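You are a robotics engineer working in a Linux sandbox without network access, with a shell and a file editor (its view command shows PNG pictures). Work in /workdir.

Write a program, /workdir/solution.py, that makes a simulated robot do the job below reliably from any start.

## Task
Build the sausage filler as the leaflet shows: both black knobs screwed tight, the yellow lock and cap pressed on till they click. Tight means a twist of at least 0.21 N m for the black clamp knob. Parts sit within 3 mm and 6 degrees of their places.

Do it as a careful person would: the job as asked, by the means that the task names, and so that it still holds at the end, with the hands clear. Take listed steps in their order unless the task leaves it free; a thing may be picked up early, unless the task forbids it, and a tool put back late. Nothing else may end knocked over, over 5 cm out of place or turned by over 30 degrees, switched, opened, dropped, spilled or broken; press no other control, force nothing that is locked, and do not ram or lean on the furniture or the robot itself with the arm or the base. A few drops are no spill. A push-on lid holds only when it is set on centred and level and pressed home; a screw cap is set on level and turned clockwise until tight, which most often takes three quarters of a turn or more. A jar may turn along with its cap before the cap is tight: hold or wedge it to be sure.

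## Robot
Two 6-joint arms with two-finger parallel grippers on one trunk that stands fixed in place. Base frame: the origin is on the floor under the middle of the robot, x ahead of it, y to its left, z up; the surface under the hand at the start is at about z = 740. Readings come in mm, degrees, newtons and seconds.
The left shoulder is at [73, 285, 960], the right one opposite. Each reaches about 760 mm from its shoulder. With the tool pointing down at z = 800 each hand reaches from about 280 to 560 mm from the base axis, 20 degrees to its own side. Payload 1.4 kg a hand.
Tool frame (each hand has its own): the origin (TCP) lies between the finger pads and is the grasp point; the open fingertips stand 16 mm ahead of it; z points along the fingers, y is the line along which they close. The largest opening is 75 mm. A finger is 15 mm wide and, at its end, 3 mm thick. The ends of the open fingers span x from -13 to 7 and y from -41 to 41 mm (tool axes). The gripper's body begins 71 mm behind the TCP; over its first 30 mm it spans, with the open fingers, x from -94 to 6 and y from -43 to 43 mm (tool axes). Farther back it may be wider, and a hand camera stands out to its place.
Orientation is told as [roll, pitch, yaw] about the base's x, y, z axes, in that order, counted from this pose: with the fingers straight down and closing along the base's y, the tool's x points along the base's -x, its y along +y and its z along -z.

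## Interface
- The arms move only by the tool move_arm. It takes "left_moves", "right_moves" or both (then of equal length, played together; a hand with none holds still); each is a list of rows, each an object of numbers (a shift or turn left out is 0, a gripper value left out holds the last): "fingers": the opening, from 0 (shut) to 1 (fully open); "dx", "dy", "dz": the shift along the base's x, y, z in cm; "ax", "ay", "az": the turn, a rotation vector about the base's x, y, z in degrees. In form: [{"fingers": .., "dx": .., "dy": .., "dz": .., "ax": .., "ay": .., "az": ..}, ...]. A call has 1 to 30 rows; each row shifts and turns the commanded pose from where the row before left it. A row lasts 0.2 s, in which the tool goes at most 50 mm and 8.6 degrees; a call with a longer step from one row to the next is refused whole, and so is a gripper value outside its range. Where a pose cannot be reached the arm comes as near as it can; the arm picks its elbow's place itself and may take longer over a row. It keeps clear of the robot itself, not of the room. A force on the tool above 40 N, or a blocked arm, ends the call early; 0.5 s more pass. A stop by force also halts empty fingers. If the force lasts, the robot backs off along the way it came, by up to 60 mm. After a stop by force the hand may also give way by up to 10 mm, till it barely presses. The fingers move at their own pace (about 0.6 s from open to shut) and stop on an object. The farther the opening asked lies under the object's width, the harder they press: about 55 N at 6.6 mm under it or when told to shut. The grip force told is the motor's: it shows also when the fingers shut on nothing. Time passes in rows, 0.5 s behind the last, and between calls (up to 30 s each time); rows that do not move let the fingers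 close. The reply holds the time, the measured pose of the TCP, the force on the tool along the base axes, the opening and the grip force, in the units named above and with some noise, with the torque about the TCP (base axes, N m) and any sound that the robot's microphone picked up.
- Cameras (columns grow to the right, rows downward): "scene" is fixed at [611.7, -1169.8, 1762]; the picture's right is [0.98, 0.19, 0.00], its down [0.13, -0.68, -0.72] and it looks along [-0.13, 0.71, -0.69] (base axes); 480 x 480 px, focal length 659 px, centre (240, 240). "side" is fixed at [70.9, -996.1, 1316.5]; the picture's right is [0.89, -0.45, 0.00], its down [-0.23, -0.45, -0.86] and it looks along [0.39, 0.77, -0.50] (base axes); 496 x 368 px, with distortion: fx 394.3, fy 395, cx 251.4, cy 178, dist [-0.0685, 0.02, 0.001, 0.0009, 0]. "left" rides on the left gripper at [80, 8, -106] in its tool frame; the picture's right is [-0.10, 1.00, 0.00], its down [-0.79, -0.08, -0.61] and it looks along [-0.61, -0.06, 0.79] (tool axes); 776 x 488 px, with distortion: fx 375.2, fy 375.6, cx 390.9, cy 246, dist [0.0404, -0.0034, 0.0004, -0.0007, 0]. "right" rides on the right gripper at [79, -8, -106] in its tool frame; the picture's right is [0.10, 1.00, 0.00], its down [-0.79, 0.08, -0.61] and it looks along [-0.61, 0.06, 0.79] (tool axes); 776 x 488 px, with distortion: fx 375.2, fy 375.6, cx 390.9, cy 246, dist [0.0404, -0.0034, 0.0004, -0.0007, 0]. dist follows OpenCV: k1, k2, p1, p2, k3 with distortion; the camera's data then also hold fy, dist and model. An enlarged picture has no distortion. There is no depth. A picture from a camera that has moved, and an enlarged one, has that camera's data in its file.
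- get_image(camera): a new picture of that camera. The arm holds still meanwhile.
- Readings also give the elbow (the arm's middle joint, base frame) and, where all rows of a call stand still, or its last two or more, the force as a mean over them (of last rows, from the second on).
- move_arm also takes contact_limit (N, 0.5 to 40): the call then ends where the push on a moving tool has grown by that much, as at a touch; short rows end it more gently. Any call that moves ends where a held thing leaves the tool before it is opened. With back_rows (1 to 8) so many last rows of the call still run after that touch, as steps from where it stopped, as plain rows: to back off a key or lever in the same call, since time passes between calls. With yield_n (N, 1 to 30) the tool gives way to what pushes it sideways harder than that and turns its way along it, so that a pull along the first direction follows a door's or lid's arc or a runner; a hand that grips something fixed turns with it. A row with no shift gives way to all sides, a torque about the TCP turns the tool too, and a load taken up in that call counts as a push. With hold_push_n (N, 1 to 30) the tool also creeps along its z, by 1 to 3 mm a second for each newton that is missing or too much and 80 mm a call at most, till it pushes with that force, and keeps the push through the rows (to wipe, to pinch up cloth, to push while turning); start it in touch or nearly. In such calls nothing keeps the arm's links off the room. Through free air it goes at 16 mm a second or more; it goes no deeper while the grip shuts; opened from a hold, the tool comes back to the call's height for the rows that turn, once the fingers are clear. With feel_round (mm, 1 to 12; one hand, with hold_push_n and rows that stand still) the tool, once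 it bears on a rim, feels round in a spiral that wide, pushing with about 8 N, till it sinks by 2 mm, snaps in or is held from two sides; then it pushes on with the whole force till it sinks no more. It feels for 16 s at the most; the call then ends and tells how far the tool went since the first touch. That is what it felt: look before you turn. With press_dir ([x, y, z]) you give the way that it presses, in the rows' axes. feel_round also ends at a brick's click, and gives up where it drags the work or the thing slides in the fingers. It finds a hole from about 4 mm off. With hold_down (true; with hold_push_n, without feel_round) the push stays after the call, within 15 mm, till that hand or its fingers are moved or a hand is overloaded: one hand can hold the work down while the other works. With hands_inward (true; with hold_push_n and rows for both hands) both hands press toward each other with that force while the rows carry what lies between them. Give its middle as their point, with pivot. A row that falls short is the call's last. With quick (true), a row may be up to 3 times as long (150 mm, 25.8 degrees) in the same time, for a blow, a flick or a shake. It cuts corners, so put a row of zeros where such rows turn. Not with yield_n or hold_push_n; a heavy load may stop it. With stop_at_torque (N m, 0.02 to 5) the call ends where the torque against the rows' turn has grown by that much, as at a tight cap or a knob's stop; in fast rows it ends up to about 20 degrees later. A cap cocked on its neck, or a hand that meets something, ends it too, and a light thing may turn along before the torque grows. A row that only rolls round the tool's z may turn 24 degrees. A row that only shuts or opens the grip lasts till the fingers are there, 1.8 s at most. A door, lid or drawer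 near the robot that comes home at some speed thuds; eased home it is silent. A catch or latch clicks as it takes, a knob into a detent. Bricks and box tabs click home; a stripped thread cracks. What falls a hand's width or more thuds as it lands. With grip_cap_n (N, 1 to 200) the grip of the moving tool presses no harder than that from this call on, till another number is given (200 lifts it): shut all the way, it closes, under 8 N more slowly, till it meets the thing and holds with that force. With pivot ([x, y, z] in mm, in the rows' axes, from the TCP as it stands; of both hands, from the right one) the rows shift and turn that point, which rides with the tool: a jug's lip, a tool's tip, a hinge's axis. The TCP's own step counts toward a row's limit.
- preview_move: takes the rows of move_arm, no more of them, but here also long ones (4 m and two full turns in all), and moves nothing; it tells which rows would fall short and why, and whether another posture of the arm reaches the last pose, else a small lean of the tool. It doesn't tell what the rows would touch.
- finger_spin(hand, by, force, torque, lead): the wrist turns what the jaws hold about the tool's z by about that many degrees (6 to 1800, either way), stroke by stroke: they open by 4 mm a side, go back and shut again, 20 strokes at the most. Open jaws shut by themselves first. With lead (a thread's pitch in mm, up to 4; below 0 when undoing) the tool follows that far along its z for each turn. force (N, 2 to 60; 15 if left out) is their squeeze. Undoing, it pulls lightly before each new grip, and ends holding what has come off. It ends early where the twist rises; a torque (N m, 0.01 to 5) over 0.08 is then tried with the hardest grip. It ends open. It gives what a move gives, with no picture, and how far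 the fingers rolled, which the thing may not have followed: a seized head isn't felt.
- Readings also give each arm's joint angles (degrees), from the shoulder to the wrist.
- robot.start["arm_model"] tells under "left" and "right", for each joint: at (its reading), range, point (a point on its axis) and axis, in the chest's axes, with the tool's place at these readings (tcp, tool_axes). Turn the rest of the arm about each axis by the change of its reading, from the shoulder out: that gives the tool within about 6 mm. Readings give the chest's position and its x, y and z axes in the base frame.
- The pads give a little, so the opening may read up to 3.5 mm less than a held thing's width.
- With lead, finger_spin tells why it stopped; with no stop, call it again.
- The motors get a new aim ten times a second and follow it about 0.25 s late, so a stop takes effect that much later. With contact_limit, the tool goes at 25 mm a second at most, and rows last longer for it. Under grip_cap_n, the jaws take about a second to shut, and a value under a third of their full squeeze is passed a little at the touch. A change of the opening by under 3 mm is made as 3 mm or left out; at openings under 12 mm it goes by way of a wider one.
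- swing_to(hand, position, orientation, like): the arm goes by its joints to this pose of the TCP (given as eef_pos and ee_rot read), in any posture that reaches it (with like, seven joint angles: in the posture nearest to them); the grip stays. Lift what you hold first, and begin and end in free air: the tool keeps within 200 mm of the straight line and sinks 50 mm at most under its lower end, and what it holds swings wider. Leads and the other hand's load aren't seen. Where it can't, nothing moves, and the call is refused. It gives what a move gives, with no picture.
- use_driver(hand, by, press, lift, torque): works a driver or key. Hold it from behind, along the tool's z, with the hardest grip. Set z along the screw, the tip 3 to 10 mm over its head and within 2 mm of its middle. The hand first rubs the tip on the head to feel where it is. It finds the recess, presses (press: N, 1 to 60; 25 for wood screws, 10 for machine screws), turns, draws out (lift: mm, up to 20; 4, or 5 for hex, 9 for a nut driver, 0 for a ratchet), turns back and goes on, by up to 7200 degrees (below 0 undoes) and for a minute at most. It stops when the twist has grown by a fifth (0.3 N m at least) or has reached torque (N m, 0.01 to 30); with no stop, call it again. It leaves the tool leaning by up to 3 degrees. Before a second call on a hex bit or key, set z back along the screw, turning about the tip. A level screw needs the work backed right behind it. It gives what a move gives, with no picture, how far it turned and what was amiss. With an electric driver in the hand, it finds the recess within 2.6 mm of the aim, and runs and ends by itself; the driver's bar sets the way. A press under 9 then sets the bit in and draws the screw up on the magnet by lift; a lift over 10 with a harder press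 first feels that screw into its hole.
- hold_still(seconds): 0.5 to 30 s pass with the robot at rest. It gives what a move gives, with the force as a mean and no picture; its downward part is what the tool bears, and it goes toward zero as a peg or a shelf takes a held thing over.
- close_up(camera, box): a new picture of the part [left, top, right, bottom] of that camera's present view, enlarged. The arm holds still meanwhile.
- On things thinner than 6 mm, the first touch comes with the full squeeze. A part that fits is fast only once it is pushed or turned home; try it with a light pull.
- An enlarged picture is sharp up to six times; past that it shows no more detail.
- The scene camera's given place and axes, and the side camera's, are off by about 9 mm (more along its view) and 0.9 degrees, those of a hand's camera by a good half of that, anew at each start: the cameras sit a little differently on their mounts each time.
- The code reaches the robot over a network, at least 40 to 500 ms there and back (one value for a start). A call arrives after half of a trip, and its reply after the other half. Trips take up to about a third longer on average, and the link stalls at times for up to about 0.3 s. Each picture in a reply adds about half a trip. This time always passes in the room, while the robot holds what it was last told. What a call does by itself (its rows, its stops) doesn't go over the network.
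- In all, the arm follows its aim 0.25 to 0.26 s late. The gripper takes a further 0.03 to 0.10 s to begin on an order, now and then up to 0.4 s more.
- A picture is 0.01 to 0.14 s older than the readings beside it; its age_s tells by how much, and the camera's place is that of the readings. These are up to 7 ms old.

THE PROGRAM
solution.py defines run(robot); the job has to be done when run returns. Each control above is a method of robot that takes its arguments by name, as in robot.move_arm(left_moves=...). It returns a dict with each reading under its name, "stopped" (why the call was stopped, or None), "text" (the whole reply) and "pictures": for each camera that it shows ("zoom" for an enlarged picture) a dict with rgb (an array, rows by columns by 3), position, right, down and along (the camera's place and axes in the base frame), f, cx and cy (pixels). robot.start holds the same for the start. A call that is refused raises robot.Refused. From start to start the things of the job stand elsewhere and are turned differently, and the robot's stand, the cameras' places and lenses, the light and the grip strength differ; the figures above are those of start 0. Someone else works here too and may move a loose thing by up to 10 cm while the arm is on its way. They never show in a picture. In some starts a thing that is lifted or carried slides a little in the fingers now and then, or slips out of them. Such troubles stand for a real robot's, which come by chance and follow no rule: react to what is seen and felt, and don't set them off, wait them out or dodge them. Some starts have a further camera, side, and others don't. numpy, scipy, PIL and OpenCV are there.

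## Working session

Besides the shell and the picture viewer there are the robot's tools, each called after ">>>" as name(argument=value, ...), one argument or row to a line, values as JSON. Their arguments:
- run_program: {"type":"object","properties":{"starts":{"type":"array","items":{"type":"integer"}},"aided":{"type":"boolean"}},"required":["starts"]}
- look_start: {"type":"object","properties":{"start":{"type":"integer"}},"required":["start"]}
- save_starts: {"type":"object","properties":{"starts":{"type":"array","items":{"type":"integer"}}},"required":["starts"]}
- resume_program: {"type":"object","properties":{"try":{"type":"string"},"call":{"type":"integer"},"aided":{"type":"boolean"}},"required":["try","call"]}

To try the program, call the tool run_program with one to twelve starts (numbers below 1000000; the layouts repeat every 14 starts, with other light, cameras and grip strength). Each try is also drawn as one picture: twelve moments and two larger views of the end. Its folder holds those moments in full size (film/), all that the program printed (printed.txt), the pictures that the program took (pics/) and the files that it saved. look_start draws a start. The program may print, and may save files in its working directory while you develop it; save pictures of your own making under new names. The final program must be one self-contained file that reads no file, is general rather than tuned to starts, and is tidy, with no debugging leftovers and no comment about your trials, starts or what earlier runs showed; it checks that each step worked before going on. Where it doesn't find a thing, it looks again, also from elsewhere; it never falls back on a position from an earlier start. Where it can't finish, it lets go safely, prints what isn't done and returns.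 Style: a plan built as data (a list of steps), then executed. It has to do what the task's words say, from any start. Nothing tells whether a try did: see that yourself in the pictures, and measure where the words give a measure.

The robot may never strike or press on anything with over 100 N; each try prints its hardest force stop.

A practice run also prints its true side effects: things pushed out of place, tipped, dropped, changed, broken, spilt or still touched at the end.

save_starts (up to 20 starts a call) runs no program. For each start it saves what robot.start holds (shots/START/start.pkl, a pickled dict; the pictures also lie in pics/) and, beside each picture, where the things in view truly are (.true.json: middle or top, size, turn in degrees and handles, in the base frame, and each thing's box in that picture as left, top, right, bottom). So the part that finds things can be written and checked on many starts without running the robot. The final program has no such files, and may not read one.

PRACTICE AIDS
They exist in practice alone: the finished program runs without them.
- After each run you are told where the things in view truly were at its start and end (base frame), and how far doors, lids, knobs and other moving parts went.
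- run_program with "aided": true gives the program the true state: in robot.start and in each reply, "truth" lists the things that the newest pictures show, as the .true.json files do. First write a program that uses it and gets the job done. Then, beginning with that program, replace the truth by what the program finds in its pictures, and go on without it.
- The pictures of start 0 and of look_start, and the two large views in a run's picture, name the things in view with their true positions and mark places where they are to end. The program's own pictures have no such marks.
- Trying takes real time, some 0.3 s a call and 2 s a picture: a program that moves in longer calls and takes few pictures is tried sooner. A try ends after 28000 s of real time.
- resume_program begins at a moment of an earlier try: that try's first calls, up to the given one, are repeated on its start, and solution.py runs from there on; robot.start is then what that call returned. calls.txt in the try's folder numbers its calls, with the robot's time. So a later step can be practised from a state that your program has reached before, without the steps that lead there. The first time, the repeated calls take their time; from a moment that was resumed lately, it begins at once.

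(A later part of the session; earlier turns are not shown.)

```bash
cd /workdir && cat src/k_scene.py src/j_survey.py
```

```text
# ---------------------------------------------------------------- what stands where

CELL, CORNER, CELLS = 4.0, np.array([100.0, -800.0]), (225, 400)
GROUND = np.dstack([*np.meshgrid(*(low + CELL * np.arange(n) for low, n in zip(CORNER, CELLS))),
                    np.full(CELLS[::-1], TABLE)])
FROM_SHOULDERS = np.array([np.linalg.norm(GROUND[..., :2] - SHOULDER[:2] * (1, side), axis=2) for side in (1, -1)])


def on_map(image, points):
    cells = np.rint((np.asarray(points)[..., :2] - CORNER) / CELL).astype(int).clip(0, np.subtract(CELLS, 1))
    return image[cells[..., 1], cells[..., 0]]


def morph(mask, operation, size):
    disc = cv2.getStructuringElement(cv2.MORPH_ELLIPSE, (size, size))
    return cv2.morphologyEx(mask.astype(np.uint8), operation, disc) > 0


def floor_maps(shots):
    """For each cell of the table: how far the pictures agree that it is bare, and that it bears wood."""
    bare, wood, seen = np.zeros((3, *CELLS[::-1]))
    for shot in shots:
        view = view_of(shot)
        edges = cv2.morphologyEx(cv2.GaussianBlur(view.tone[..., 1], (0, 0), 1), cv2.MORPH_GRADIENT, np.ones((3, 3)))
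        plain = morph(hue_mask(view, "grey") & (edges < 0.065), cv2.MORPH_OPEN, 7)
        weight = (view.project(GROUND)[1] > 50) * (300 / np.linalg.norm(GROUND - view.eye, axis=2)) ** 3
        for total, mask, level in ((bare, plain, 0), (wood, hue_mask(view, "wood"), 7), (seen, view.clear, 0)):
            total += weight * from_above(view, mask.astype(np.float32), TABLE + level, CORNER, CELLS, CELL)
    return bare / (seen + 1e-3), wood / (seen + 1e-3)


def table_top(bare):
    """The cells of the table and of a wall that may join it: the hull of the largest bare patch."""
    patches = cv2.findContours(morph(bare > 0.6, cv2.MORPH_OPEN, 7).astype(np.uint8), cv2.RETR_EXTERNAL,
                               cv2.CHAIN_APPROX_NONE)[0]
    hull = cv2.convexHull(max(patches, key=cv2.contourArea))
    return cv2.fillConvexPoly(np.zeros(bare.shape, np.uint8), hull, 1) > 0


def behind_front(top, bare):
    """Those of the table's cells that lie straight behind its front edge, where no wall joins it."""
    def front(axes, width):
        cells = plain @ axes
        return cells[cells[:, 0] < cells[:, 0].min() + width, 1]

    plain = GROUND[top & morph(bare > 0.6, cv2.MORPH_OPEN, 7)]
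    axes = max(turns(2, np.arange(-70, 71)), key=lambda axes: len(front(axes, 60)))
    along, ends = GROUND @ axes[:, 1], front(axes, 190)
    return top & (along >= ends.min()) & (along <= ends.max())


def find_leaflet(bare):
    """The leaflet: a straight foot with bare table before it and print behind it."""
    dark, reach, best = (1 - bare).astype(np.float32), 64, (-1, None)
    offsets = np.dstack(np.meshgrid(*[CELL * np.arange(-reach, reach + 1)] * 2))
    for yaw in range(-70, 71, 2):
        depth, along = np.moveaxis(offsets @ turn("z", yaw)[:2, :2], 2, 0)
        strips = [((depth > low) & (depth < high) & (np.abs(along) < 210)).astype(np.float32)
                  for low, high in ((-24, -10), (-4, 4), (10, 110))]
        before, foot, behind = (cv2.filter2D(dark, -1, strip / strip.sum()) for strip in strips)
        score = (foot - before) * np.minimum(np.minimum(behind, 0.9 - behind), 0.3)
        row, column = np.unravel_index(score.argmax(), score.shape)
        if score[row, column] > best[0]:
            best = (score[row, column], shift(*GROUND[row, column]) @ turn("z", yaw))
    return Body(LEAFLET, best[1])


class Part(Body):
    """A part of the filler. Once built in, it has a place on the base and a seat, where it was seen to sit."""

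    def __init__(self, kind, at):
        super().__init__(kind.shape, at)
        self.kind, self.stance, self.place, self.seat = kind, at, None, None

    @property
    def toppled(self):
        return bool(self.kind.falls) and lean(self.at) > 37

    def lay(self, at):
        """Puts the part there and turns it that way, but as high and as upright as its stance has it."""
        spin = (at @ inverse(self.stance))[:2, :2]
        self.at = turn("z", bearing((spin[0, 0] + spin[1, 1], spin[1, 0] - spin[0, 1]))) @ self.stance
        self.at[:2, 3] = at[:2, 3]


def coloured(view, mask, kind, at, others):
    """How far a part, where a view shows it, has its colour; a flat washer is also lighter than what lies round it."""
    body, light = Body(kind.shape, at), view.tone[..., 1]
    skin = carry(at, kind.shape.skin[:150])
    columns, rows = view.project(skin[view.sees(skin, (body, *others))])[0].astype(int).T
    share = mask[rows, columns].sum() / max(len(rows), 1)
    if kind is WASHER and share and lean(at) < 37:
        ground = view.project(body.middle + 1.25 * kind.shape.reach * ROUND[:, :2, 0] @ view.camera.at[:3, :2].T)[0]
        share *= np.clip((np.percentile(light[rows, columns], 75) - np.median(sample(light, ground[None]))) / 0.14, 0, 1)
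    return share


def judge(view, mask, kind, at, others, play=5.0):
    """Fits a lying part to a view. Gives the edges' support, the share of the part in view, and the pose."""
    body = Body(kind.shape, at, (play, play, 0.7, *[7 if kind.slants and lean(at) > 3 else 1] * 2, 6))
    share = view.sees(carry(at, kind.shape.skin[:150]), others).mean()
    if share < 0.4:
        return 0.0, 0.0, at
    support = fit([view], [body], others, (play, 2.5, 1.2))[0][0]
    return support * min(coloured(view, mask, kind, body.at, others) / 0.55, 1), share, body.at


def spot_parts(view, mask, kind, stances, spot, reach, others, least=0.2):
    """The poses round a spot at which one view may show such a part, with their support."""
    found, tried = [], []
    step = float(np.clip(kind.shape.reach / 12, 1.5, 3))
    for score, at in scan(view, kind.shape, mask.astype(np.uint8), stances, spot, reach, step)[:40]:
        if len(tried) < 3 and score > least and all(norm(between(at, old) * (1, 1, 1, .3, .3, .3)) > 12 for old in tried):
            tried.append(at)
            least = max(least, 0.7 * score)
            support, _, at = judge(view, mask, kind, at, others)
            found.append((support, at))
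    return [item for item in found if item[0] > 0.45]


def on_table(kind):
    return shift(z=TABLE) @ kind.yaws @ kind.lying


def on_rest(kind):
    return shift(z=kind.perch) @ on_table(kind)


def propped(kind):
    return np.vstack([shift(z=TABLE) @ kind.yaws @ kind.grounded(slant) for slant in kind.slants])


def on_side(kind, angle=None):
    angle = kind.falls[0] if angle is None else angle
    return shift(z=TABLE) @ spins(int(kind.shape.reach) + 6 if angle % 180 else 1) @ kind.tipped(angle)


# Which kinds are sought in which stances, and in how many pictures: at first, and when a part may have fallen.
FIRST_SEARCHES = ((KINDS[:-2], on_rest, 2), (KINDS[-2:], on_rest, 2), (KINDS, on_rest, 8))
LATER_SEARCHES = (*FIRST_SEARCHES[:2], (KINDS, on_table, 8), ([kind for kind in KINDS if kind.falls], on_side, 4),
                  ((KNOB, CAP), functools.partial(on_side, angle=180), 4), ([kind for kind in KINDS if kind.slants], propped, 3))


def find_parts(shots, stances, marks, others, depth):
    """Looks for the kinds of parts, in their stances, in the best few pictures of each marked patch of the table.

    Gives parts, each with how well all pictures bear it out; a toppled one also has to fill such a patch.
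    """
    spots, counts = np.unique(np.round(GROUND[marks][:, :2] / 100) * 100, axis=0, return_counts=True)
    spots, sights, guesses = spots[counts > 5], [], []
    if not len(spots) or not stances:
        return []
    corners = np.array([around((*spot, TABLE + 20), np.array([50, 50, 20])) for spot in spots])
    for shot in shots:
        view = view_of(shot)
        seen = view.sees(corners.reshape(-1, 3), others).reshape(len(spots), -1).mean(1)
        sights.append(np.sqrt(seen) / np.linalg.norm(corners.mean(1) - view.eye, axis=1))
    for shot, sight in zip(shots, sights):
        view = view_of(shot)
        masks = {hue: hue_mask(view, hue) for hue in {kind.hue for kind in stances}}
        for spot, kind in itertools.product(spots[sight > np.sort(sights, 0)[-depth - 1]], stances):
            found = spot_parts(view, masks[kind.hue], kind, stances[kind], spot, 58, others)
            guesses += [(support, Part(kind, at)) for support, at in found]
    kept = []
    for _, part in sorted(guesses, key=lambda guess: -guess[0]):
        if all(old.kind is not part.kind or norm(old.middle - part.middle) > 6 for old in kept):
            kept.append(part)
    kept = [part for part in kept if footprint(part, 0).any()]
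    apart = [0.5 + 0.9 * marks[footprint(part, 8)].mean() if part.toppled else 1 for part in kept]
    return sorted(zip(merits(shots, kept, others, 0.0) * apart, kept), key=lambda item: -item[0])


def merits(shots, parts, others, trust):
    """How well the pictures bear each part out; one that they hardly show gets the trust."""
    sums = np.tile((0.1 * trust, 0.1), (len(parts), 1))
    for view in map(view_of, shots if parts else ()):
        masks = {hue: hue_mask(view, hue) for hue in {part.kind.hue for part in parts}}
        for total, part in zip(sums, parts):
            support, share, _ = judge(view, masks[part.kind.hue], part.kind, part.at, [b for b in others if b is not part])
            total += share * (300 / norm(part.middle - view.eye)) ** 2 * np.array([support, 1])
    return sums[:, 0] / sums[:, 1]


def footprint(body, margin):
    """The cells of the table that lie under a body or near it."""
    cells = np.rint((body.skin[:, :2] - CORNER) / CELL).astype(np.int32)
    mask = cv2.fillConvexPoly(np.zeros(CELLS[::-1], np.uint8), cv2.convexHull(cells), 1)
    return morph(mask, cv2.MORPH_DILATE, 2 * int(margin / CELL) + 1)


def distance_map(free):
    return cv2.distanceTransform(free.astype(np.uint8), cv2.DIST_L2, 5) * CELL - CELL / 2


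class Boards:
    """The low wooden rests, as far as the floor map shows them."""

    def __init__(self, wood):
        self.away = distance_map(~wood)

    def gaps(self, points):
        return np.maximum(on_map(self.away, points), points[:, 2] - TABLE - 15)


class Scene:
    """Where things stand, as last seen."""

    def __init__(self, base):
        self.base, self.parts = Body(BASE, base), []
        self.leaflet = self.wood = self.boards = self.room = self.planned = None
        self.rests = {}

    @property
    def built(self):
        return [part for part in self.parts if part.seat is not None]

    @property
    def loose(self):
        return [part for part in self.parts if part.seat is None]

    def lying(self, kind):
        return [part for part in self.loose if part.kind is kind]

    def part_on(self, seat):
        return min(self.built, key=lambda part: norm((part.place - seat)[:3, 3]))

    def move_base(self, at):
        self.base.at = at
        for part in self.built:
            part.at = at @ part.seat

    def work(self, *without):
        """The base and what is built on it, as one body that stands level."""
        whole = Group([Body(BASE, np.eye(4)), *(Body(part.shape, part.seat) for part in self.built if part not in without)])
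        return Body(whole, shift(*self.base.at[:3, 3]) @ turn("z", bearing(self.base.at[:, 0])), (3, 3, 3, 0.25, 0.25, 0.7))

    def bodies(self, *without):
        return [body for body in (self.base, self.leaflet, *self.rests.values(), *self.parts) if body not in without]

    def obstacles(self, *without):
        return [body for body in (self.boards, *self.bodies()) if body not in without]

    @property
    def site(self):
        """The base's pose for the work on it."""
        return self.base.at if self.planned is None else self.planned

    def bench(self):
        """The cells of the table that the work on the base needs."""
        return footprint(Body(BASE, self.site), 40) | footprint(Body(NOZZLE.shape, self.site @ NOZZLE_SEAT), 40)

    def lacks(self, kind):
        return kind.count - sum(part.kind is kind for part in self.parts)

    def take_in(self, shots):
        """Finds the loose parts anew in pictures of the whole table and, the first time, what else stands on it."""
        bare, wood = floor_maps(shots)
        top, first = table_top(bare), self.leaflet is None
        self.leaflet = self.leaflet or find_leaflet(bare)
        self.parts = self.built + list(itertools.compress(self.loose, merits(shots, self.loose, self.bodies(), 1.0) > 0.5))
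        marks = (bare < 0.72) & (FROM_SHOULDERS.min(0) < 770) & (GROUND[..., 0] > 180) & morph(top, cv2.MORPH_ERODE, 5)
        known = [footprint(self.leaflet, 8 if first else 24), *(footprint(body, 12) for body in (self.base, *self.loose))]
        marks = morph(marks & ~np.any(known, 0), cv2.MORPH_OPEN, 3)
        for kinds, stances_of, depth in FIRST_SEARCHES if first else LATER_SEARCHES:
            stances = {kind: stances_of(kind) for kind in kinds if self.lacks(kind)}
            for merit, part in find_parts(shots, stances, marks, self.bodies(), depth):
                apart = all(min(old.distance(part.skin).min(), part.distance(old.skin).min()) > -3 for old in self.parts)
                apart &= all(norm(old.middle - part.middle) > 18 for old in self.parts)
                if merit > 0.5 and apart and self.lacks(part.kind):
                    part.stance = part.at if stances_of is propped else stances[part.kind][0]
                    part.lay(part.at)
                    self.parts.append(part)
                    marks &= ~footprint(part, 14)
            marks &= ~morph(wood > 0.3, cv2.MORPH_DILATE, 3)
        if first:
            self.map_out(shots, behind_front(top, bare), wood > 0.3)

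    def map_boards(self, arms):
        """Leaves the boards out where a part lies on one, or leans on one so that it could not be taken otherwise."""
        boards = Boards(self.wood)
        covered = [footprint(part, 26) for part in self.loose if on_map(self.wood, part.skin).mean() > 0.15
                   or boards.gaps(part.skin).min() < 12 and not any(takers(arms, part, [boards]))]
        self.boards = Boards(self.wood & ~np.any(covered, 0))

    def map_out(self, shots, top, wood):
        """Notes the rests, and how far each cell of the table is from them, the leaflet and the table's edge."""
        for part in self.parts:
            level = levelled(part.at)
            if part.kind is BRIDGE:
                self.rests[BRIDGE] = Body(BRIDGE_REST, level)
            if part.kind is RING:
                self.rests[RING] = find_seal_board(shots, level, self.bodies())
            if part.kind.hue == "yellow":
                wood &= ~footprint(part, 12)
        fixed = np.any([footprint(body, 0) for body in (self.leaflet, *self.rests.values())], 0)
        wood = morph(morph(wood & ~morph(fixed, cv2.MORPH_DILATE, 9), cv2.MORPH_CLOSE, 5), cv2.MORPH_OPEN, 5)
        self.wood = wood
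        self.room = distance_map(top & ~wood & ~fixed & (GROUND[..., 0] > 175))


def find_seal_board(shots, guess, others):
    """The square board under the ring."""
    tries = [Body(SEAL_BOARD, guess @ turn("z", yaw)) for yaw in range(0, 90, 10)]
    merits = np.zeros(len(tries))
    for view in map(view_of, shots):
        if view.sees(tries[0].skin[:100], others).mean() > 0.5 and norm(guess[:3, 3] - view.eye) < 550:
            for k, board in enumerate(tries):
                support, count = fit([view], [Body(SEAL_BOARD, board.at, (3, 3, 1, 1, 1, 4))], others, (5, 2.5, 1.2))[0]
                merits[k] += support * count
    return tries[int((2 * merits + np.roll(merits, 1) + np.roll(merits, -1)).argmax())]


# ---------------------------------------------------------------- the first look round

SURVEY = ((35, 220, 0, -45), (35, 400, 7, 45), (10, 440, 12, 45), (0, 330, 4, 0), (-10, 440, 12, -45),
          (-35, 400, 7, -45), (-35, 220, 0, 45))
SWEEP_OFFSETS = itertools.cycle((9, -9, 2, 6, -5))
CLEAR_HEIGHT = 972.0


def around(point, size):
    return np.asarray(point) + size * np.array(list(itertools.product((-1, 1), repeat=3)))


def vantages(arm, point, distances, tilts, count=2500, aims=((0, -0.3), (0, -0.3))):
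    """Postures from which the hand's camera has the point in view, somewhere between two aims in its picture."""
    turned = (turns(2, CHANCE.uniform(-110, 110, count)) @ turns(1, -CHANCE.uniform(*tilts, count))
              @ FINGERS_DOWN[:3, :3] @ turns(0, CHANCE.uniform(-25, 25, count)))
    rays = np.c_[CHANCE.uniform(*aims, (count, 2)), np.ones(count)]
    rays *= CHANCE.uniform(*distances, (count, 1)) / np.linalg.norm(rays, axis=1, keepdims=True)
    tools = np.tile(np.eye(4), (count, 1, 1))
    tools[:, :3, :3] = turned
    tools[:, :3, 3] = point - (turned @ carry(arm.mount, rays)[..., None])[..., 0]
    joints = arm.solve(tools)
    return joints[(headroom(joints) > 10) & (tools[:, 0, 3] > 240) & (tools[:, 1, 3] * arm.side > -150)]


def stays_high(arm, goal):
    tools = arm.tools(np.linspace(arm.joints, goal, 9))
    lowest = (tools[:, 2:3, :3] @ hand_skin(arm.opening)[::5].T + tools[:, 2:3, 3:]).min((1, 2))
    return lowest[-1] > CLEAR_HEIGHT and lowest.min() > min(CLEAR_HEIGHT - 15, lowest[0] - 1)


def rest_posture(arm):
    return arm.posture(45 * arm.side, 230, 6, -30 * arm.side, 1030)


def measure_cameras(rig):
    """Finds where each camera sits on its hand, and shuts the fingers out of its way."""
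    pictures = {arm: [] for arm in rig.arms}
    for posture in ((0, 230, -3, 0), (10, 300, 2, 0), SURVEY[0]):
        rig.swing({arm: arm.posture(*posture) for arm in rig.arms})
        for arm in rig.arms:
            pictures[arm].append(rig.picture(arm))
    for arm in rig.arms:
        fit_mount(arm, pictures[arm])
        rig.fingers(arm, 0)


def sweep(rig, offset=0.0, height=990.0):
    """Pictures of the whole table, each with its arm and that arm's readings."""
    shots = []
    for swing, radius, tilt, twist in SURVEY:
        rig.swing({arm: arm.posture(swing + offset, radius, tilt + (height - 990) / 4.5, twist, height) for arm in rig.arms})
        pictures = [rig.picture(arm) for arm in rig.arms]
        shots += [(arm, arm.sensed, picture) for arm, picture in zip(rig.arms, pictures)]
    rig.swing({arm: rest_posture(arm) for arm in rig.arms})
    return shots


def view_of(shot):
    arm, sensed, picture = shot
    then = copy.copy(arm)
    then.sensed, then.opening = sensed, 0.0
    return then.view(picture)


def levelled(at):
    return shift(*at[:2, 3], TABLE) @ turn("z", bearing(at[:, 0]))


def spot_base(shots, work=None):
    """The base's pose: that of the large red patch that has its shape most plainly."""
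    patches = []
    for k, shot in enumerate(shots):
        view = view_of(shot)
        _, _, stats, middles = cv2.connectedComponentsWithStats(hue_mask(view, "red").astype(np.uint8))
        for area, ray in zip(stats[1:, cv2.CC_STAT_AREA], view.rays(middles[1:])):
            depth = (TABLE + 35 - view.eye[2]) / min(ray[2], -1e-6)
            if depth < 700 and area * (depth / view.focal[0]) ** 2 > 5000:
                patches.append((area * depth, k, (view.eye + depth * ray)[:2]))
    best = (0.6, None)
    for _, k, spot in sorted(patches, key=lambda patch: -patch[0])[:8]:
        if best[0] < 0.8:
            view = view_of(shots[k])
            support, camera = sight_base(view, spot, work)
            if support > best[0]:
                best = (support, levelled(view.camera.at @ inverse(camera)))
    if best[1] is None:
        raise Setback("the base is not to be seen")
    return best[1]


def calibrate_on_base(rig, spot):
    """Looks at the base from many postures to learn the arms' errors. Gives the base's pose."""
    middle, sightings = np.r_[spot, TABLE + 50], []
    for arm in rig.arms:
        choices, used, good = vantages(arm, middle, (280, 600), (-45, 25)), [arm.joints], 0
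        for _ in range(8):
            novelty = np.min([np.linalg.norm((choices - q) * (1, 1, 0.5, 1, 1.5, 0.7), axis=1) for q in used], 0)
            goal = next((choices[k] for k in np.argsort(-novelty) if stays_high(arm, choices[k])), None)
            if goal is None or good == 4:
                break
            used.append(goal)
            rig.swing({arm: goal})
            support, camera = sight_base(rig.look(arm, around(middle, 85)), spot)
            if support > 0.74:
                sightings.append((arm, arm.sensed, camera))
                good += 1
        if good < 2:
            raise Setback(f"the {arm.name} hand's camera cannot make out the base")
        rig.swing({arm: arm.posture(0, 280, 8, 0, 1020)})
        rig.swing({arm: rest_posture(arm)})
    return calibrate(rig.arms, sightings)
```

```bash
cd /workdir && sed -n 420,842p src/m_skills.py
```

```text
        arm, grip = move.arm, move.grip
        self.move, part.at, part.stance = move, move.source, move.source
        self.spread(arm, grip.opening)
        grip.cost += 1
        self.travel(arm, arm.reach(shift(z=HOVER) @ part.at @ grip.approach))
        grip.cost -= 1
        self.make_sure(arm, part)
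        change = between(move.source, part.at)
        if norm(change[:3]) > 12 or norm(change[3:]) > 7:
            part.lay(part.at)
            return False
        grip.cost += 1
        self.glide(arm, shift(z=16) @ part.at @ grip.approach)
        self.sight(arm, part, 5)
        self.grasp(arm, part, grip, HOVER)
        grip.cost -= 1
        return True

    def grasp(self, arm, part, grip, height):
        """Comes down on a part from just above it, shuts the fingers and lifts it by that height."""
        tool = part.at @ grip.approach
        self.settle(arm, shift(z=16) @ tool, np.zeros(3), 2.0, 2)
        self.glide(arm, tool, 6)
        self.settle(arm, tool, np.zeros(3), 2.2, 3)
        self.rig.fingers(arm, 0)
        if not grips_well(arm, grip):
            raise Setback(f"the fingers missed the {part.kind.name}")
        held = inverse(arm.tool) @ tool @ inverse(grip.tool)
        arm.hold(part, arm.tool @ nudged(held, between(held, inverse(grip.tool)) * (0, 1, 0, 1, 0, 1)))
        self.rise(arm, height)
        if not self.sight_held(arm, 6) or not grips_well(arm, grip):
            raise Setback(f"the {part.kind.name} is not in the fingers")

    def let_go(self, arm, grip, height):
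        arm.held = None
        self.glide(arm, arm.tool, free=False)
        self.rig.fingers(arm, freed(grip))
        self.rise(arm, height)

    def lay_down(self, move, hold):
        """Sets the held part down at the move's goal, with the tool at that pose on it."""
        arm, part, self.move = move.arm, move.arm.held, move
        self.travel(arm, arm.reach(shift(z=HOVER) @ move.goal @ hold))
        self.rise(arm, carry(move.goal, part.shape.skin)[:, 2].min() - 2 - part.skin[:, 2].min(), 6)
        self.let_go(arm, move.grip, HOVER)
        part.stance = move.goal
        part.lay(part.at)
        self.make_sure(arm, part)
        part.lay(part.at)

    def park(self, part, taken=False, step=None, depth=2):
        """Lays a part on a free spot outside the cells that are taken, other parts out of its way first."""
        scene, stage = self.scene, staged(step or last_fitting(part.kind), self.scene.site)
        for _ in range(4):
            others = [other for other in scene.loose if other is not part]
            move = plan_parking(self.arms, scene, part, taken | scene.bench(), scene.obstacles(), stage)
            if move and self.take(part, move):
                return self.lay_down(move, move.grip.tool)
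            if not move:
                move = depth and plan_parking(self.arms, scene, part, taken | scene.bench(), scene.obstacles(*others), stage)
                if not move:
                    break
                blockers, needed = in_the_way(move, HOVER, others)
                for blocker in blockers:
                    self.park(blocker, taken | needed, depth=depth - 1)
        raise Stuck(f"the {part.kind.name} cannot be moved")

    def uncover(self, kind):
        """Looks again for a part that has not been seen, then behind the larger loose parts."""
        covers = sorted(self.scene.loose, key=lambda part: -part.shape.reach)[:2]
        for cover in (None, *covers):
            if not self.scene.lying(kind):
                if cover in self.scene.loose:
                    self.park(cover, footprint(cover, 60))
                self.rest()
                self.look_round()
        if not self.scene.lying(kind):
            raise Setback(f"the {kind.name} is not to be seen")

    def fetch(self, step):
        """Takes a part for a step in such a way that it can be built in. Gives the move."""
        scene = self.scene

        def easiest(*ignored):
            moves = [(not part.toppled and plan_move(self.arms, part, stage.seat, stage.rise,
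                                                     *[scene.obstacles(part, *ignored)] * 2), part)
                     for part in scene.lying(step.kind)]
            return min(moves, key=lambda item: item[0].cost if item[0] else np.inf)

        self.uncover(step.kind)
        for _ in range(10):
            stage = staged(step, scene.base.at)
            move, part = easiest()
            if move and self.take(part, move):
                return move
            if not move:
                move, part = easiest(*scene.loose)
                others = [other for other in scene.loose if other is not part]
                blockers, needed = in_the_way(move, stage.rise, others) if move else ([], False)
                for blocker in blockers:
                    self.park(blocker, needed)
                if not blockers:
                    self.park(part, step=step)
        raise Setback(f"the {step.kind.name} cannot be taken")

    # ---- making room for the work

    def place_base(self, step):
        """Draws the base by its rods to where the hands can do all steps well, loose parts out of its way first."""
        scene, needs = self.scene, bench_needs()
        for pulls in (2, 2, 2, 1, 1):
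            hitches = ((draw, plan_hitch(self.arms, draw, scene.obstacles(scene.base, *draw.in_the_way)))
                       for draw in plan_draws(self.arms, scene, needs, pulls))
            draw = next((draw for draw, hitch in hitches if hitch), None)
            if draw is None:
                break
            scene.planned = draw.goal
            for part in draw.in_the_way:
                self.park(part, draw.swept)
            for part in crowded(self.arms, scene, scene.loose, draw.goal, 12):
                with contextlib.suppress(Stuck):
                    self.park(part, draw.swept)
            hitch = plan_hitch(self.arms, draw, scene.obstacles(scene.base))
            if hitch:
                self.pull(*hitch, draw)
        scene.planned = None

    def clear_bench(self, step):
        """Moves away the loose parts that the growing filler would shut in."""
        for part in crowded(self.arms, self.scene, self.scene.loose, self.scene.base.at, 4):
            with contextlib.suppress(Stuck):
                self.park(part)

    def pull(self, arm, tools, draw):
        """Holds a rod and leads it across the table, with more force where the hand stays behind."""
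        self.spread(arm, 34)
        self.travel(arm, arm.reach(tools[0]))
        self.glide(arm, tools[1], 8)
        self.rig.fingers(arm, 0)
        if abs(arm.opening - 2 * ROD_RADIUS + 1) > 3.5:
            raise Setback("the fingers missed the rod")
        way, force, reached = unit((tools[-2] - tools[1])[:3, 3]), 8.0, arm.tool
        for tool in (*tools[2:-1], *[tools[-2]] * 4):
            if (tools[-2] - arm.tool)[:3, 3] @ way < 4 or not self.glide(arm, tool, 7, free=False, force=force * way):
                break
            force, reached = np.clip(force + 0.25 * (tool - arm.tool)[:3, 3] @ way, 0, 20), arm.tool
        self.glide(arm, arm.tool, free=False)
        holds_rod = arm.opening > ROD_RADIUS
        self.rig.fingers(arm, 34)
        gaps = [((arm.tool if holds_rod else reached) - tool)[:2, 3] for tool in tools[1:-1]]
        self.scene.move_base(min(((norm(gap), shift(*gap) @ at) for gap, at in zip(gaps, draw.poses)), key=lambda item: item[0])[1])
        if holds_rod:
            self.glide(arm, arm.tool @ inverse(tools[-2]) @ tools[-1], 8)
        self.rise(arm, 120, 20)
        self.overlook(arm)

    # ---- fitting

    def tool_for(self, arm, seat, height):
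        return self.scene.base.at @ shift(z=height) @ seat @ inverse(arm.grip)

    def offset(self, part, seat):
        """Where a part is from its seat, in the base's axes."""
        return between(seat, inverse(self.scene.base.at) @ part.at)

    def hover(self, arm, seat, entry, tolerance, free):
        """Holds a part just over an opening, such that the shoulder alone would lower it in."""
        mouth, point = arm.reach(self.tool_for(arm, seat, entry - 0.5)), arm.grip[:3, 3]
        self.settle(arm, arm.tools(self.dipped(arm, mouth, point, -4)), point, tolerance, 5 if free else 2, free)

    def dip(self, arm, seat, height):
        """Brings the held part to that height by the shoulder alone; the other joints stay stuck where they are."""
        goal = self.dipped(arm, arm.joints, arm.grip[:3, 3], self.offset(arm.held, seat)[2] - height)
        self.rig.follow({arm: np.array([arm.joints, goal])}, 2, free=False)

    def sidle(self, arm, seat, entry, attempt):
        """Sets a corner of the nozzle's flange between the slot's lips, and slides it along the back wall till it drops in.

        Tells whether the hand has the room for that, from one side or the other.
        """
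        axes, obstacles = self.scene.base.at[:3, :3], self.scene.obstacles(arm.held)
        first = np.sign((arm.shoulder - arm.held.middle) @ axes[:, 0]) * (-1) ** attempt
        for side in (first, -first):
            tools = [self.tool_for(arm, shift(side * x, y) @ seat @ turn("z", side * roll), entry + z) for x, y, z, roll, _ in SIDLE]
            joints = arm.solve(np.array(tools))
            if headroom(joints).min() > 1 and clearance(arm, joints, arm.opening, obstacles).min() > -4:
                self.glide(arm, tools[0], 4)
                self.settle(arm, tools[0], arm.grip[:3, 3], 1.0)
                for tool, (*_, push) in zip(tools[1:], SIDLE[1:]):
                    self.glide(arm, tool, 2, free=False, force=axes @ np.multiply(push, (side, 1, 1)))
                return True
        return False

    def stir(self, arm, seat):
        """Leads the held part round in a small spiral while it bears lightly on a rim; the wheel is also turned to and fro."""
        ways = np.linspace(0.3, 1, 26)[:, None] * spins(9)[np.arange(26) % 9, :3, 0]
        ways[-1] = 0
        height, twist = self.offset(arm.held, seat)[2] - 1, 12 * (arm.held.kind is WHEEL)
        path = arm.reach(np.array([shift(*1.5 * way) @ self.tool_for(arm, seat @ turn("z", twist * way[0]), height) for way in ways]))
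        self.rig.send({arm: arm.aims(path, 1.8 * ways - 2.5 * UP)}, 3)

    def engage(self, arm, seat, entry, depth, host, free):
        """Sets the held part into an opening that begins at the entry's height; tries anew where it lands on the rim.

        Gives the seat, moved to where the host has the opening.
        """
        part, spot, aim = arm.held, seat[:3, 3] + entry * UP, seat
        inside, play = (depth + 2.8, 9 if part.kind in (BARREL, PISTON) else 4) if depth < entry else (depth + 1.5, 1.3)
        for attempt in range(14):
            self.hover(arm, aim, entry, 2.0, free)
            if attempt % 4 == 3:
                self.watch(arm, spot, entry)
            if not self.compare(arm, part, spot, host):
                self.watch(arm, spot, entry)
                if not self.compare(arm, part, spot, host, True):
                    raise Setback(f"the {part.kind.name} cannot be made out over the base")
            change = host.seat @ inverse(host.place) if host else np.eye(4)
            yaw = wrap(bearing(change[:, 0]) + 30 * (attempt // 3), 90)
            aim = nudged(seat, (*(carry(change, spot) - spot)[:2], 0, 0, 0, yaw * (part.kind is WHEEL)))
            if part.kind is not NOZZLE or not self.sidle(arm, aim, entry, attempt):
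                scatter = CHANCE.normal(0, min(0.12 * attempt, 0.7) * (depth < entry), 2)
                self.hover(arm, shift(*scatter) @ aim, entry, 0.6, free)
                self.dip(arm, aim, depth)
                if self.offset(part, aim)[2] > inside and depth < entry:
                    self.stir(arm, aim)
                if self.offset(part, aim)[2] > inside:
                    self.dip(arm, aim, depth)
            offset = self.offset(part, aim)
            if offset[2] < inside and norm(offset[:2]) < play:
                return aim
            self.dip(arm, aim, entry + 5)
        raise Setback(f"the {part.kind.name} does not go in")

    def lower(self, arm, seat, height):
        """Slides the engaged part down to that height, a short way at a time. Tells whether it got near."""
        push, offset = 0, self.offset(arm.held, seat)
        while offset[2] > height + 2 and push < 10:
            aside, before = self.scene.base.at[:3, :2] @ offset[:2], offset[2]
            self.glide(arm, shift(*aside / 2) @ self.tool_for(arm, seat, max(height, before - 14)), 5,
                       free=False, force=-push * UP)
            offset = self.offset(arm.held, seat)
            push += 3 * (offset[2] > before - 4)
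        return offset[2] < height + 6

    def insert(self, arm, step, seat):
        """Lowers the held part onto its seat through the openings that it has yet to pass. Tells whether it got there."""
        def before(entry):
            return self.offset(arm.held, seat)[2] > entry - 3.5

        if before(step.entries[0]):
            self.compare(arm, arm.held, seat[:3, 3] + step.entries[0] * UP)
            self.glide(arm, self.tool_for(arm, seat, step.entries[0] + 4), 4)
        for entry, after, host in zip(step.entries, (*step.entries[1:], None), (*step.hosts, None, None)):
            floor = after + 3 if after else step.stop + step.drop
            host = next((part for part in self.scene.built if part.kind is host), None)
            aim = self.engage(arm, seat, entry, max(entry - 6, floor), host, entry == step.entries[0]) if before(entry) else seat
            if not self.lower(arm, aim, floor):
                return False
        if step.kind is WHEEL:
            self.square_up(arm, seat, host)
        return True

    def square_up(self, arm, seat, piston):
        """Turns the wheel to and fro by its play on the spindle, so that both end square to the base."""
        for yaw in (6, -6, 0):
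            self.glide(arm, self.tool_for(arm, seat @ turn("z", yaw), 1), 8, free=False)
        piston.seat = piston.place

    def left_at_work(self, step):
        """Looks whether a part that is missed, or was last seen there, lies at the step's seat. Gives it and a move for it."""
        scene, stage = self.scene, staged(step, self.scene.base.at)
        near = [part for part in scene.lying(step.kind) if scene.base.gaps(part.skin).min() < 60
                and part.middle[2] > TABLE + 25 and part.skin[:, 2].min() > TABLE + 8]
        if not self.troubled or not near and not scene.lacks(step.kind):
            return None
        scene.parts = [part for part in scene.parts if part not in near]
        part = Part(step.kind, stage.seat)
        move = plan_move(self.arms, part, stage.seat, stage.rise, *[scene.obstacles()] * 2)
        if not move:
            return None
        arm, part.at = move.arm, move.goal
        move.grip.cost += 0.5
        self.spread(arm, freed(move.grip))
        self.travel(arm, arm.reach(shift(z=headway(part, move.grip)) @ move.goal @ move.grip.tool))
        self.watch(arm, step.seat[:3, 3] + step.entries[0] * UP, stage.rise)
        if not self.inspect(arm, part, [*(other.at for other in near), move.goal, shift(z=-step.release) @ move.goal]):
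            return None
        if part.kind is RING:
            view = self.rig.look(arm)
            if judge(view, hue_mask(view, RING.hue), RING, part.at, [*arm.hand(), *scene.bodies()], 2.5)[0] < 0.4:
                return None
        part.stance = part.at
        scene.parts.append(part)
        return (part, move) if norm((part.at - move.goal)[:2, 3]) < 30 else None

    def bring(self, step):
        """Fetches a part and holds it over its seat. Gives it and its move."""
        move = self.fetch(step)
        arm, self.rig.clicked = move.arm, False
        self.travel(arm, arm.reach(shift(z=step.entries[0] + 14 - step.release) @ move.goal @ inverse(arm.grip)))
        self.sight_held(arm, 8)
        self.watch(arm, step.seat[:3, 3] + step.entries[0] * UP, step.entries[0] + 14)
        return arm.held, move

    def fit_part(self, step):
        """Sets a part on its seat, and mends that as long as it does not sit well."""
        part, move = self.left_at_work(step) or self.bring(step)
        arm, top = move.arm, step.entries[0] + 14
        seat = nearest_turn(step.kind, step.seat, inverse(self.scene.base.at) @ move.goal)
        for _ in range(4):
            if arm.held and not self.insert(arm, step, seat):
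                self.rise(arm, top - self.offset(part, seat)[2], 6)
                continue
            if arm.held:
                self.let_go(arm, move.grip, headway(part, move.grip))
            if not self.inspect(arm, part, [part.at, self.scene.base.at @ seat]):
                raise Setback(f"the {part.kind.name} is not to be seen on its seat")
            if part.kind is PISTON:
                self.sight_square(arm, part, 0.003)
            offset = self.offset(part, seat)
            if sits_well(offset, step):
                part.place, part.seat = seat, nudged(seat, offset * (0, 0, step.stop > 0, 0, 0, part.kind is PISTON))
                return
            if step.kind is RING:
                arm = self.nudge(part, seat)
            else:
                wedged = norm(offset[:2]) < 8 and offset[2] < step.entries[0] - 10
                axis = (part.at @ inverse(self.scene.base.at @ seat))[:3, 2]
                self.glide(arm, shift(*headway(part, move.grip) * axis) @ part.at @ move.grip.tool, 6)
                self.grasp(arm, part, replace(move.grip, skew=None), 6 if wedged else top - offset[2])
        raise Setback(f"the {part.kind.name} does not sit well")

    def nudge(self, ring, seat):
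        """Pushes a ring that hangs on the cup's ledge from within towards its low side. Gives the arm that did it."""
        way, floor = unit(ring.at[:3, 2] * (1, 1, 0)), carry(self.scene.base.at, seat[:3, 3])
        arm, tool = plan_press(self.arms, floor + 2 * UP + 6 * way, self.scene.obstacles(ring), 36)
        tool = shift(*-2 * UP - 6 * way) @ self.come_over(arm, tool, 36, 30)
        self.glide(arm, tool, 4, free=False, force=-1.5 * UP)
        self.glide(arm, shift(*(15 - 6 * abs(way @ tool[:3, 1])) * way) @ tool, 2, free=False, force=2 * way - 1.5 * UP)
        self.glide(arm, tool, 3, free=False)
        self.rise(arm, 45)
        self.watch(arm, seat[:3, 3], 0)
        return arm

    def inspect(self, arm, part, guesses):
        """Finds a part that was let go at the work, at one of these poses. Tells whether it was made out."""
        for again, k in itertools.product((False, True), range(len(guesses))):
            part.at = guesses[-1 - k]
            spot = carry(inverse(self.scene.base.at) @ part.at, part.shape.middle)
            if again and not k:
                self.watch(arm, spot, 0)
            if self.compare(arm, part, spot + part.shape.middle[2] * (part.kind is not NOZZLE) * UP, None, again):
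                return True
        return False

    # ---- pressing and screwing

    def come_over(self, arm, tool, gap, height):
        """Brings the empty hand to that height over a pose at the work. Gives that pose as the hand then sees it."""
        on_base = inverse(self.scene.base.at) @ tool
        self.spread(arm, gap)
        self.travel(arm, arm.reach(shift(z=height) @ tool))
        self.sight_work(arm)
        return self.scene.base.at @ on_base

    def press(self, step):
        """Presses a part home with the shut fingertips, harder and harder till it clicks."""
        part = self.scene.part_on(step.seat)
        arm, tool = plan_press(self.arms, carry(part.at, (0, 0, part.shape.high[2])), self.scene.obstacles(part))
        tool = self.come_over(arm, tool, 0, 15)
        self.settle(arm, shift(z=5) @ tool, np.array([0, 0, 16.0]), 1.0)
        self.glide(arm, shift(z=-1) @ tool, 2, free=False)
        home = shift(z=-self.offset(part, part.place)[2]) @ tool
        for force in (8, 15, 22, 29, 36, 44):
            if self.rig.clicked or not self.glide(arm, home, 2, rest=4, free=False, force=-force * UP):
                break
        self.glide(arm, arm.tool, rest=5, free=False)
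        self.rise(arm, 25)
        if not self.rig.clicked:
            raise Setback(f"the {part.kind.name} has not clicked")
        part.seat = part.place

    def tighten(self, step):
        """Screws a knob down stroke by stroke till the twist shows that it is tight."""
        scene, rig, knob = self.scene, self.rig, self.scene.part_on(step.seat)
        arm, tools = plan_strokes(self.arms, scene.base.at @ knob.place, scene.obstacles(knob))
        middle = len(tools) // 2
        tools = self.come_over(arm, tools[middle], 46, 26) @ inverse(tools[middle]) @ tools
        self.glide(arm, tools[middle], 6)

        def swing_to(last):
            first = np.argmin([norm(between(arm.tool, tool)) for tool in tools])
            passed = np.linspace(first, last, abs(last - first) + 1).astype(int)
            rig.follow({arm: np.vstack([arm.joints, arm.reach(tools[passed])])}, 48)

        for _ in range(13 * 72 // (len(tools) - 3)):
            swing_to(0)
            self.settle(arm, tools[0], np.array([0, 0, 10.0]), 1.5, 3)
            rig.fingers(arm, 0)
            if abs(arm.opening - 28.5) > 4:
                raise Setback("the fingers missed the knob")
            rig.follow({arm: arm.reach(tools[:3])}, 30, 1, free=False, force=-1.5 * UP)
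            loose = arm.torque[2] < 0.3 and rig.follow({arm: arm.reach(tools[2:-3])}, 44, 1, free=False, force=-1.5 * UP,
                                                       stop_at_torque=0.22)
            tight = (not loose or arm.torque[2] > 0.3) and self.wring(arm, scene.base.at @ knob.place)
            self.glide(arm, arm.tool, free=False)
            rig.fingers(arm, 44)
            if tight:
                swing_to(middle)
                self.rise(arm, 26)
                knob.seat = knob.place
                return
        raise Setback("the knob does not get tight")

    def wring(self, arm, axis):
        """Turns on a little about an upright axis. Tells whether the twist rose to that of a tight knob."""
        start, twists = inverse(axis) @ arm.tool, []
        for angle in np.arange(2, 15, 2):
            self.rig.send({arm: arm.aims(arm.reach([axis @ turn("z", -angle) @ start]))}, 3)
            twists.append(arm.torque[2])
            if min(twists[-2:]) > 0.42:
                break
        return np.sort(twists)[-2:].mean() > 0.33
```

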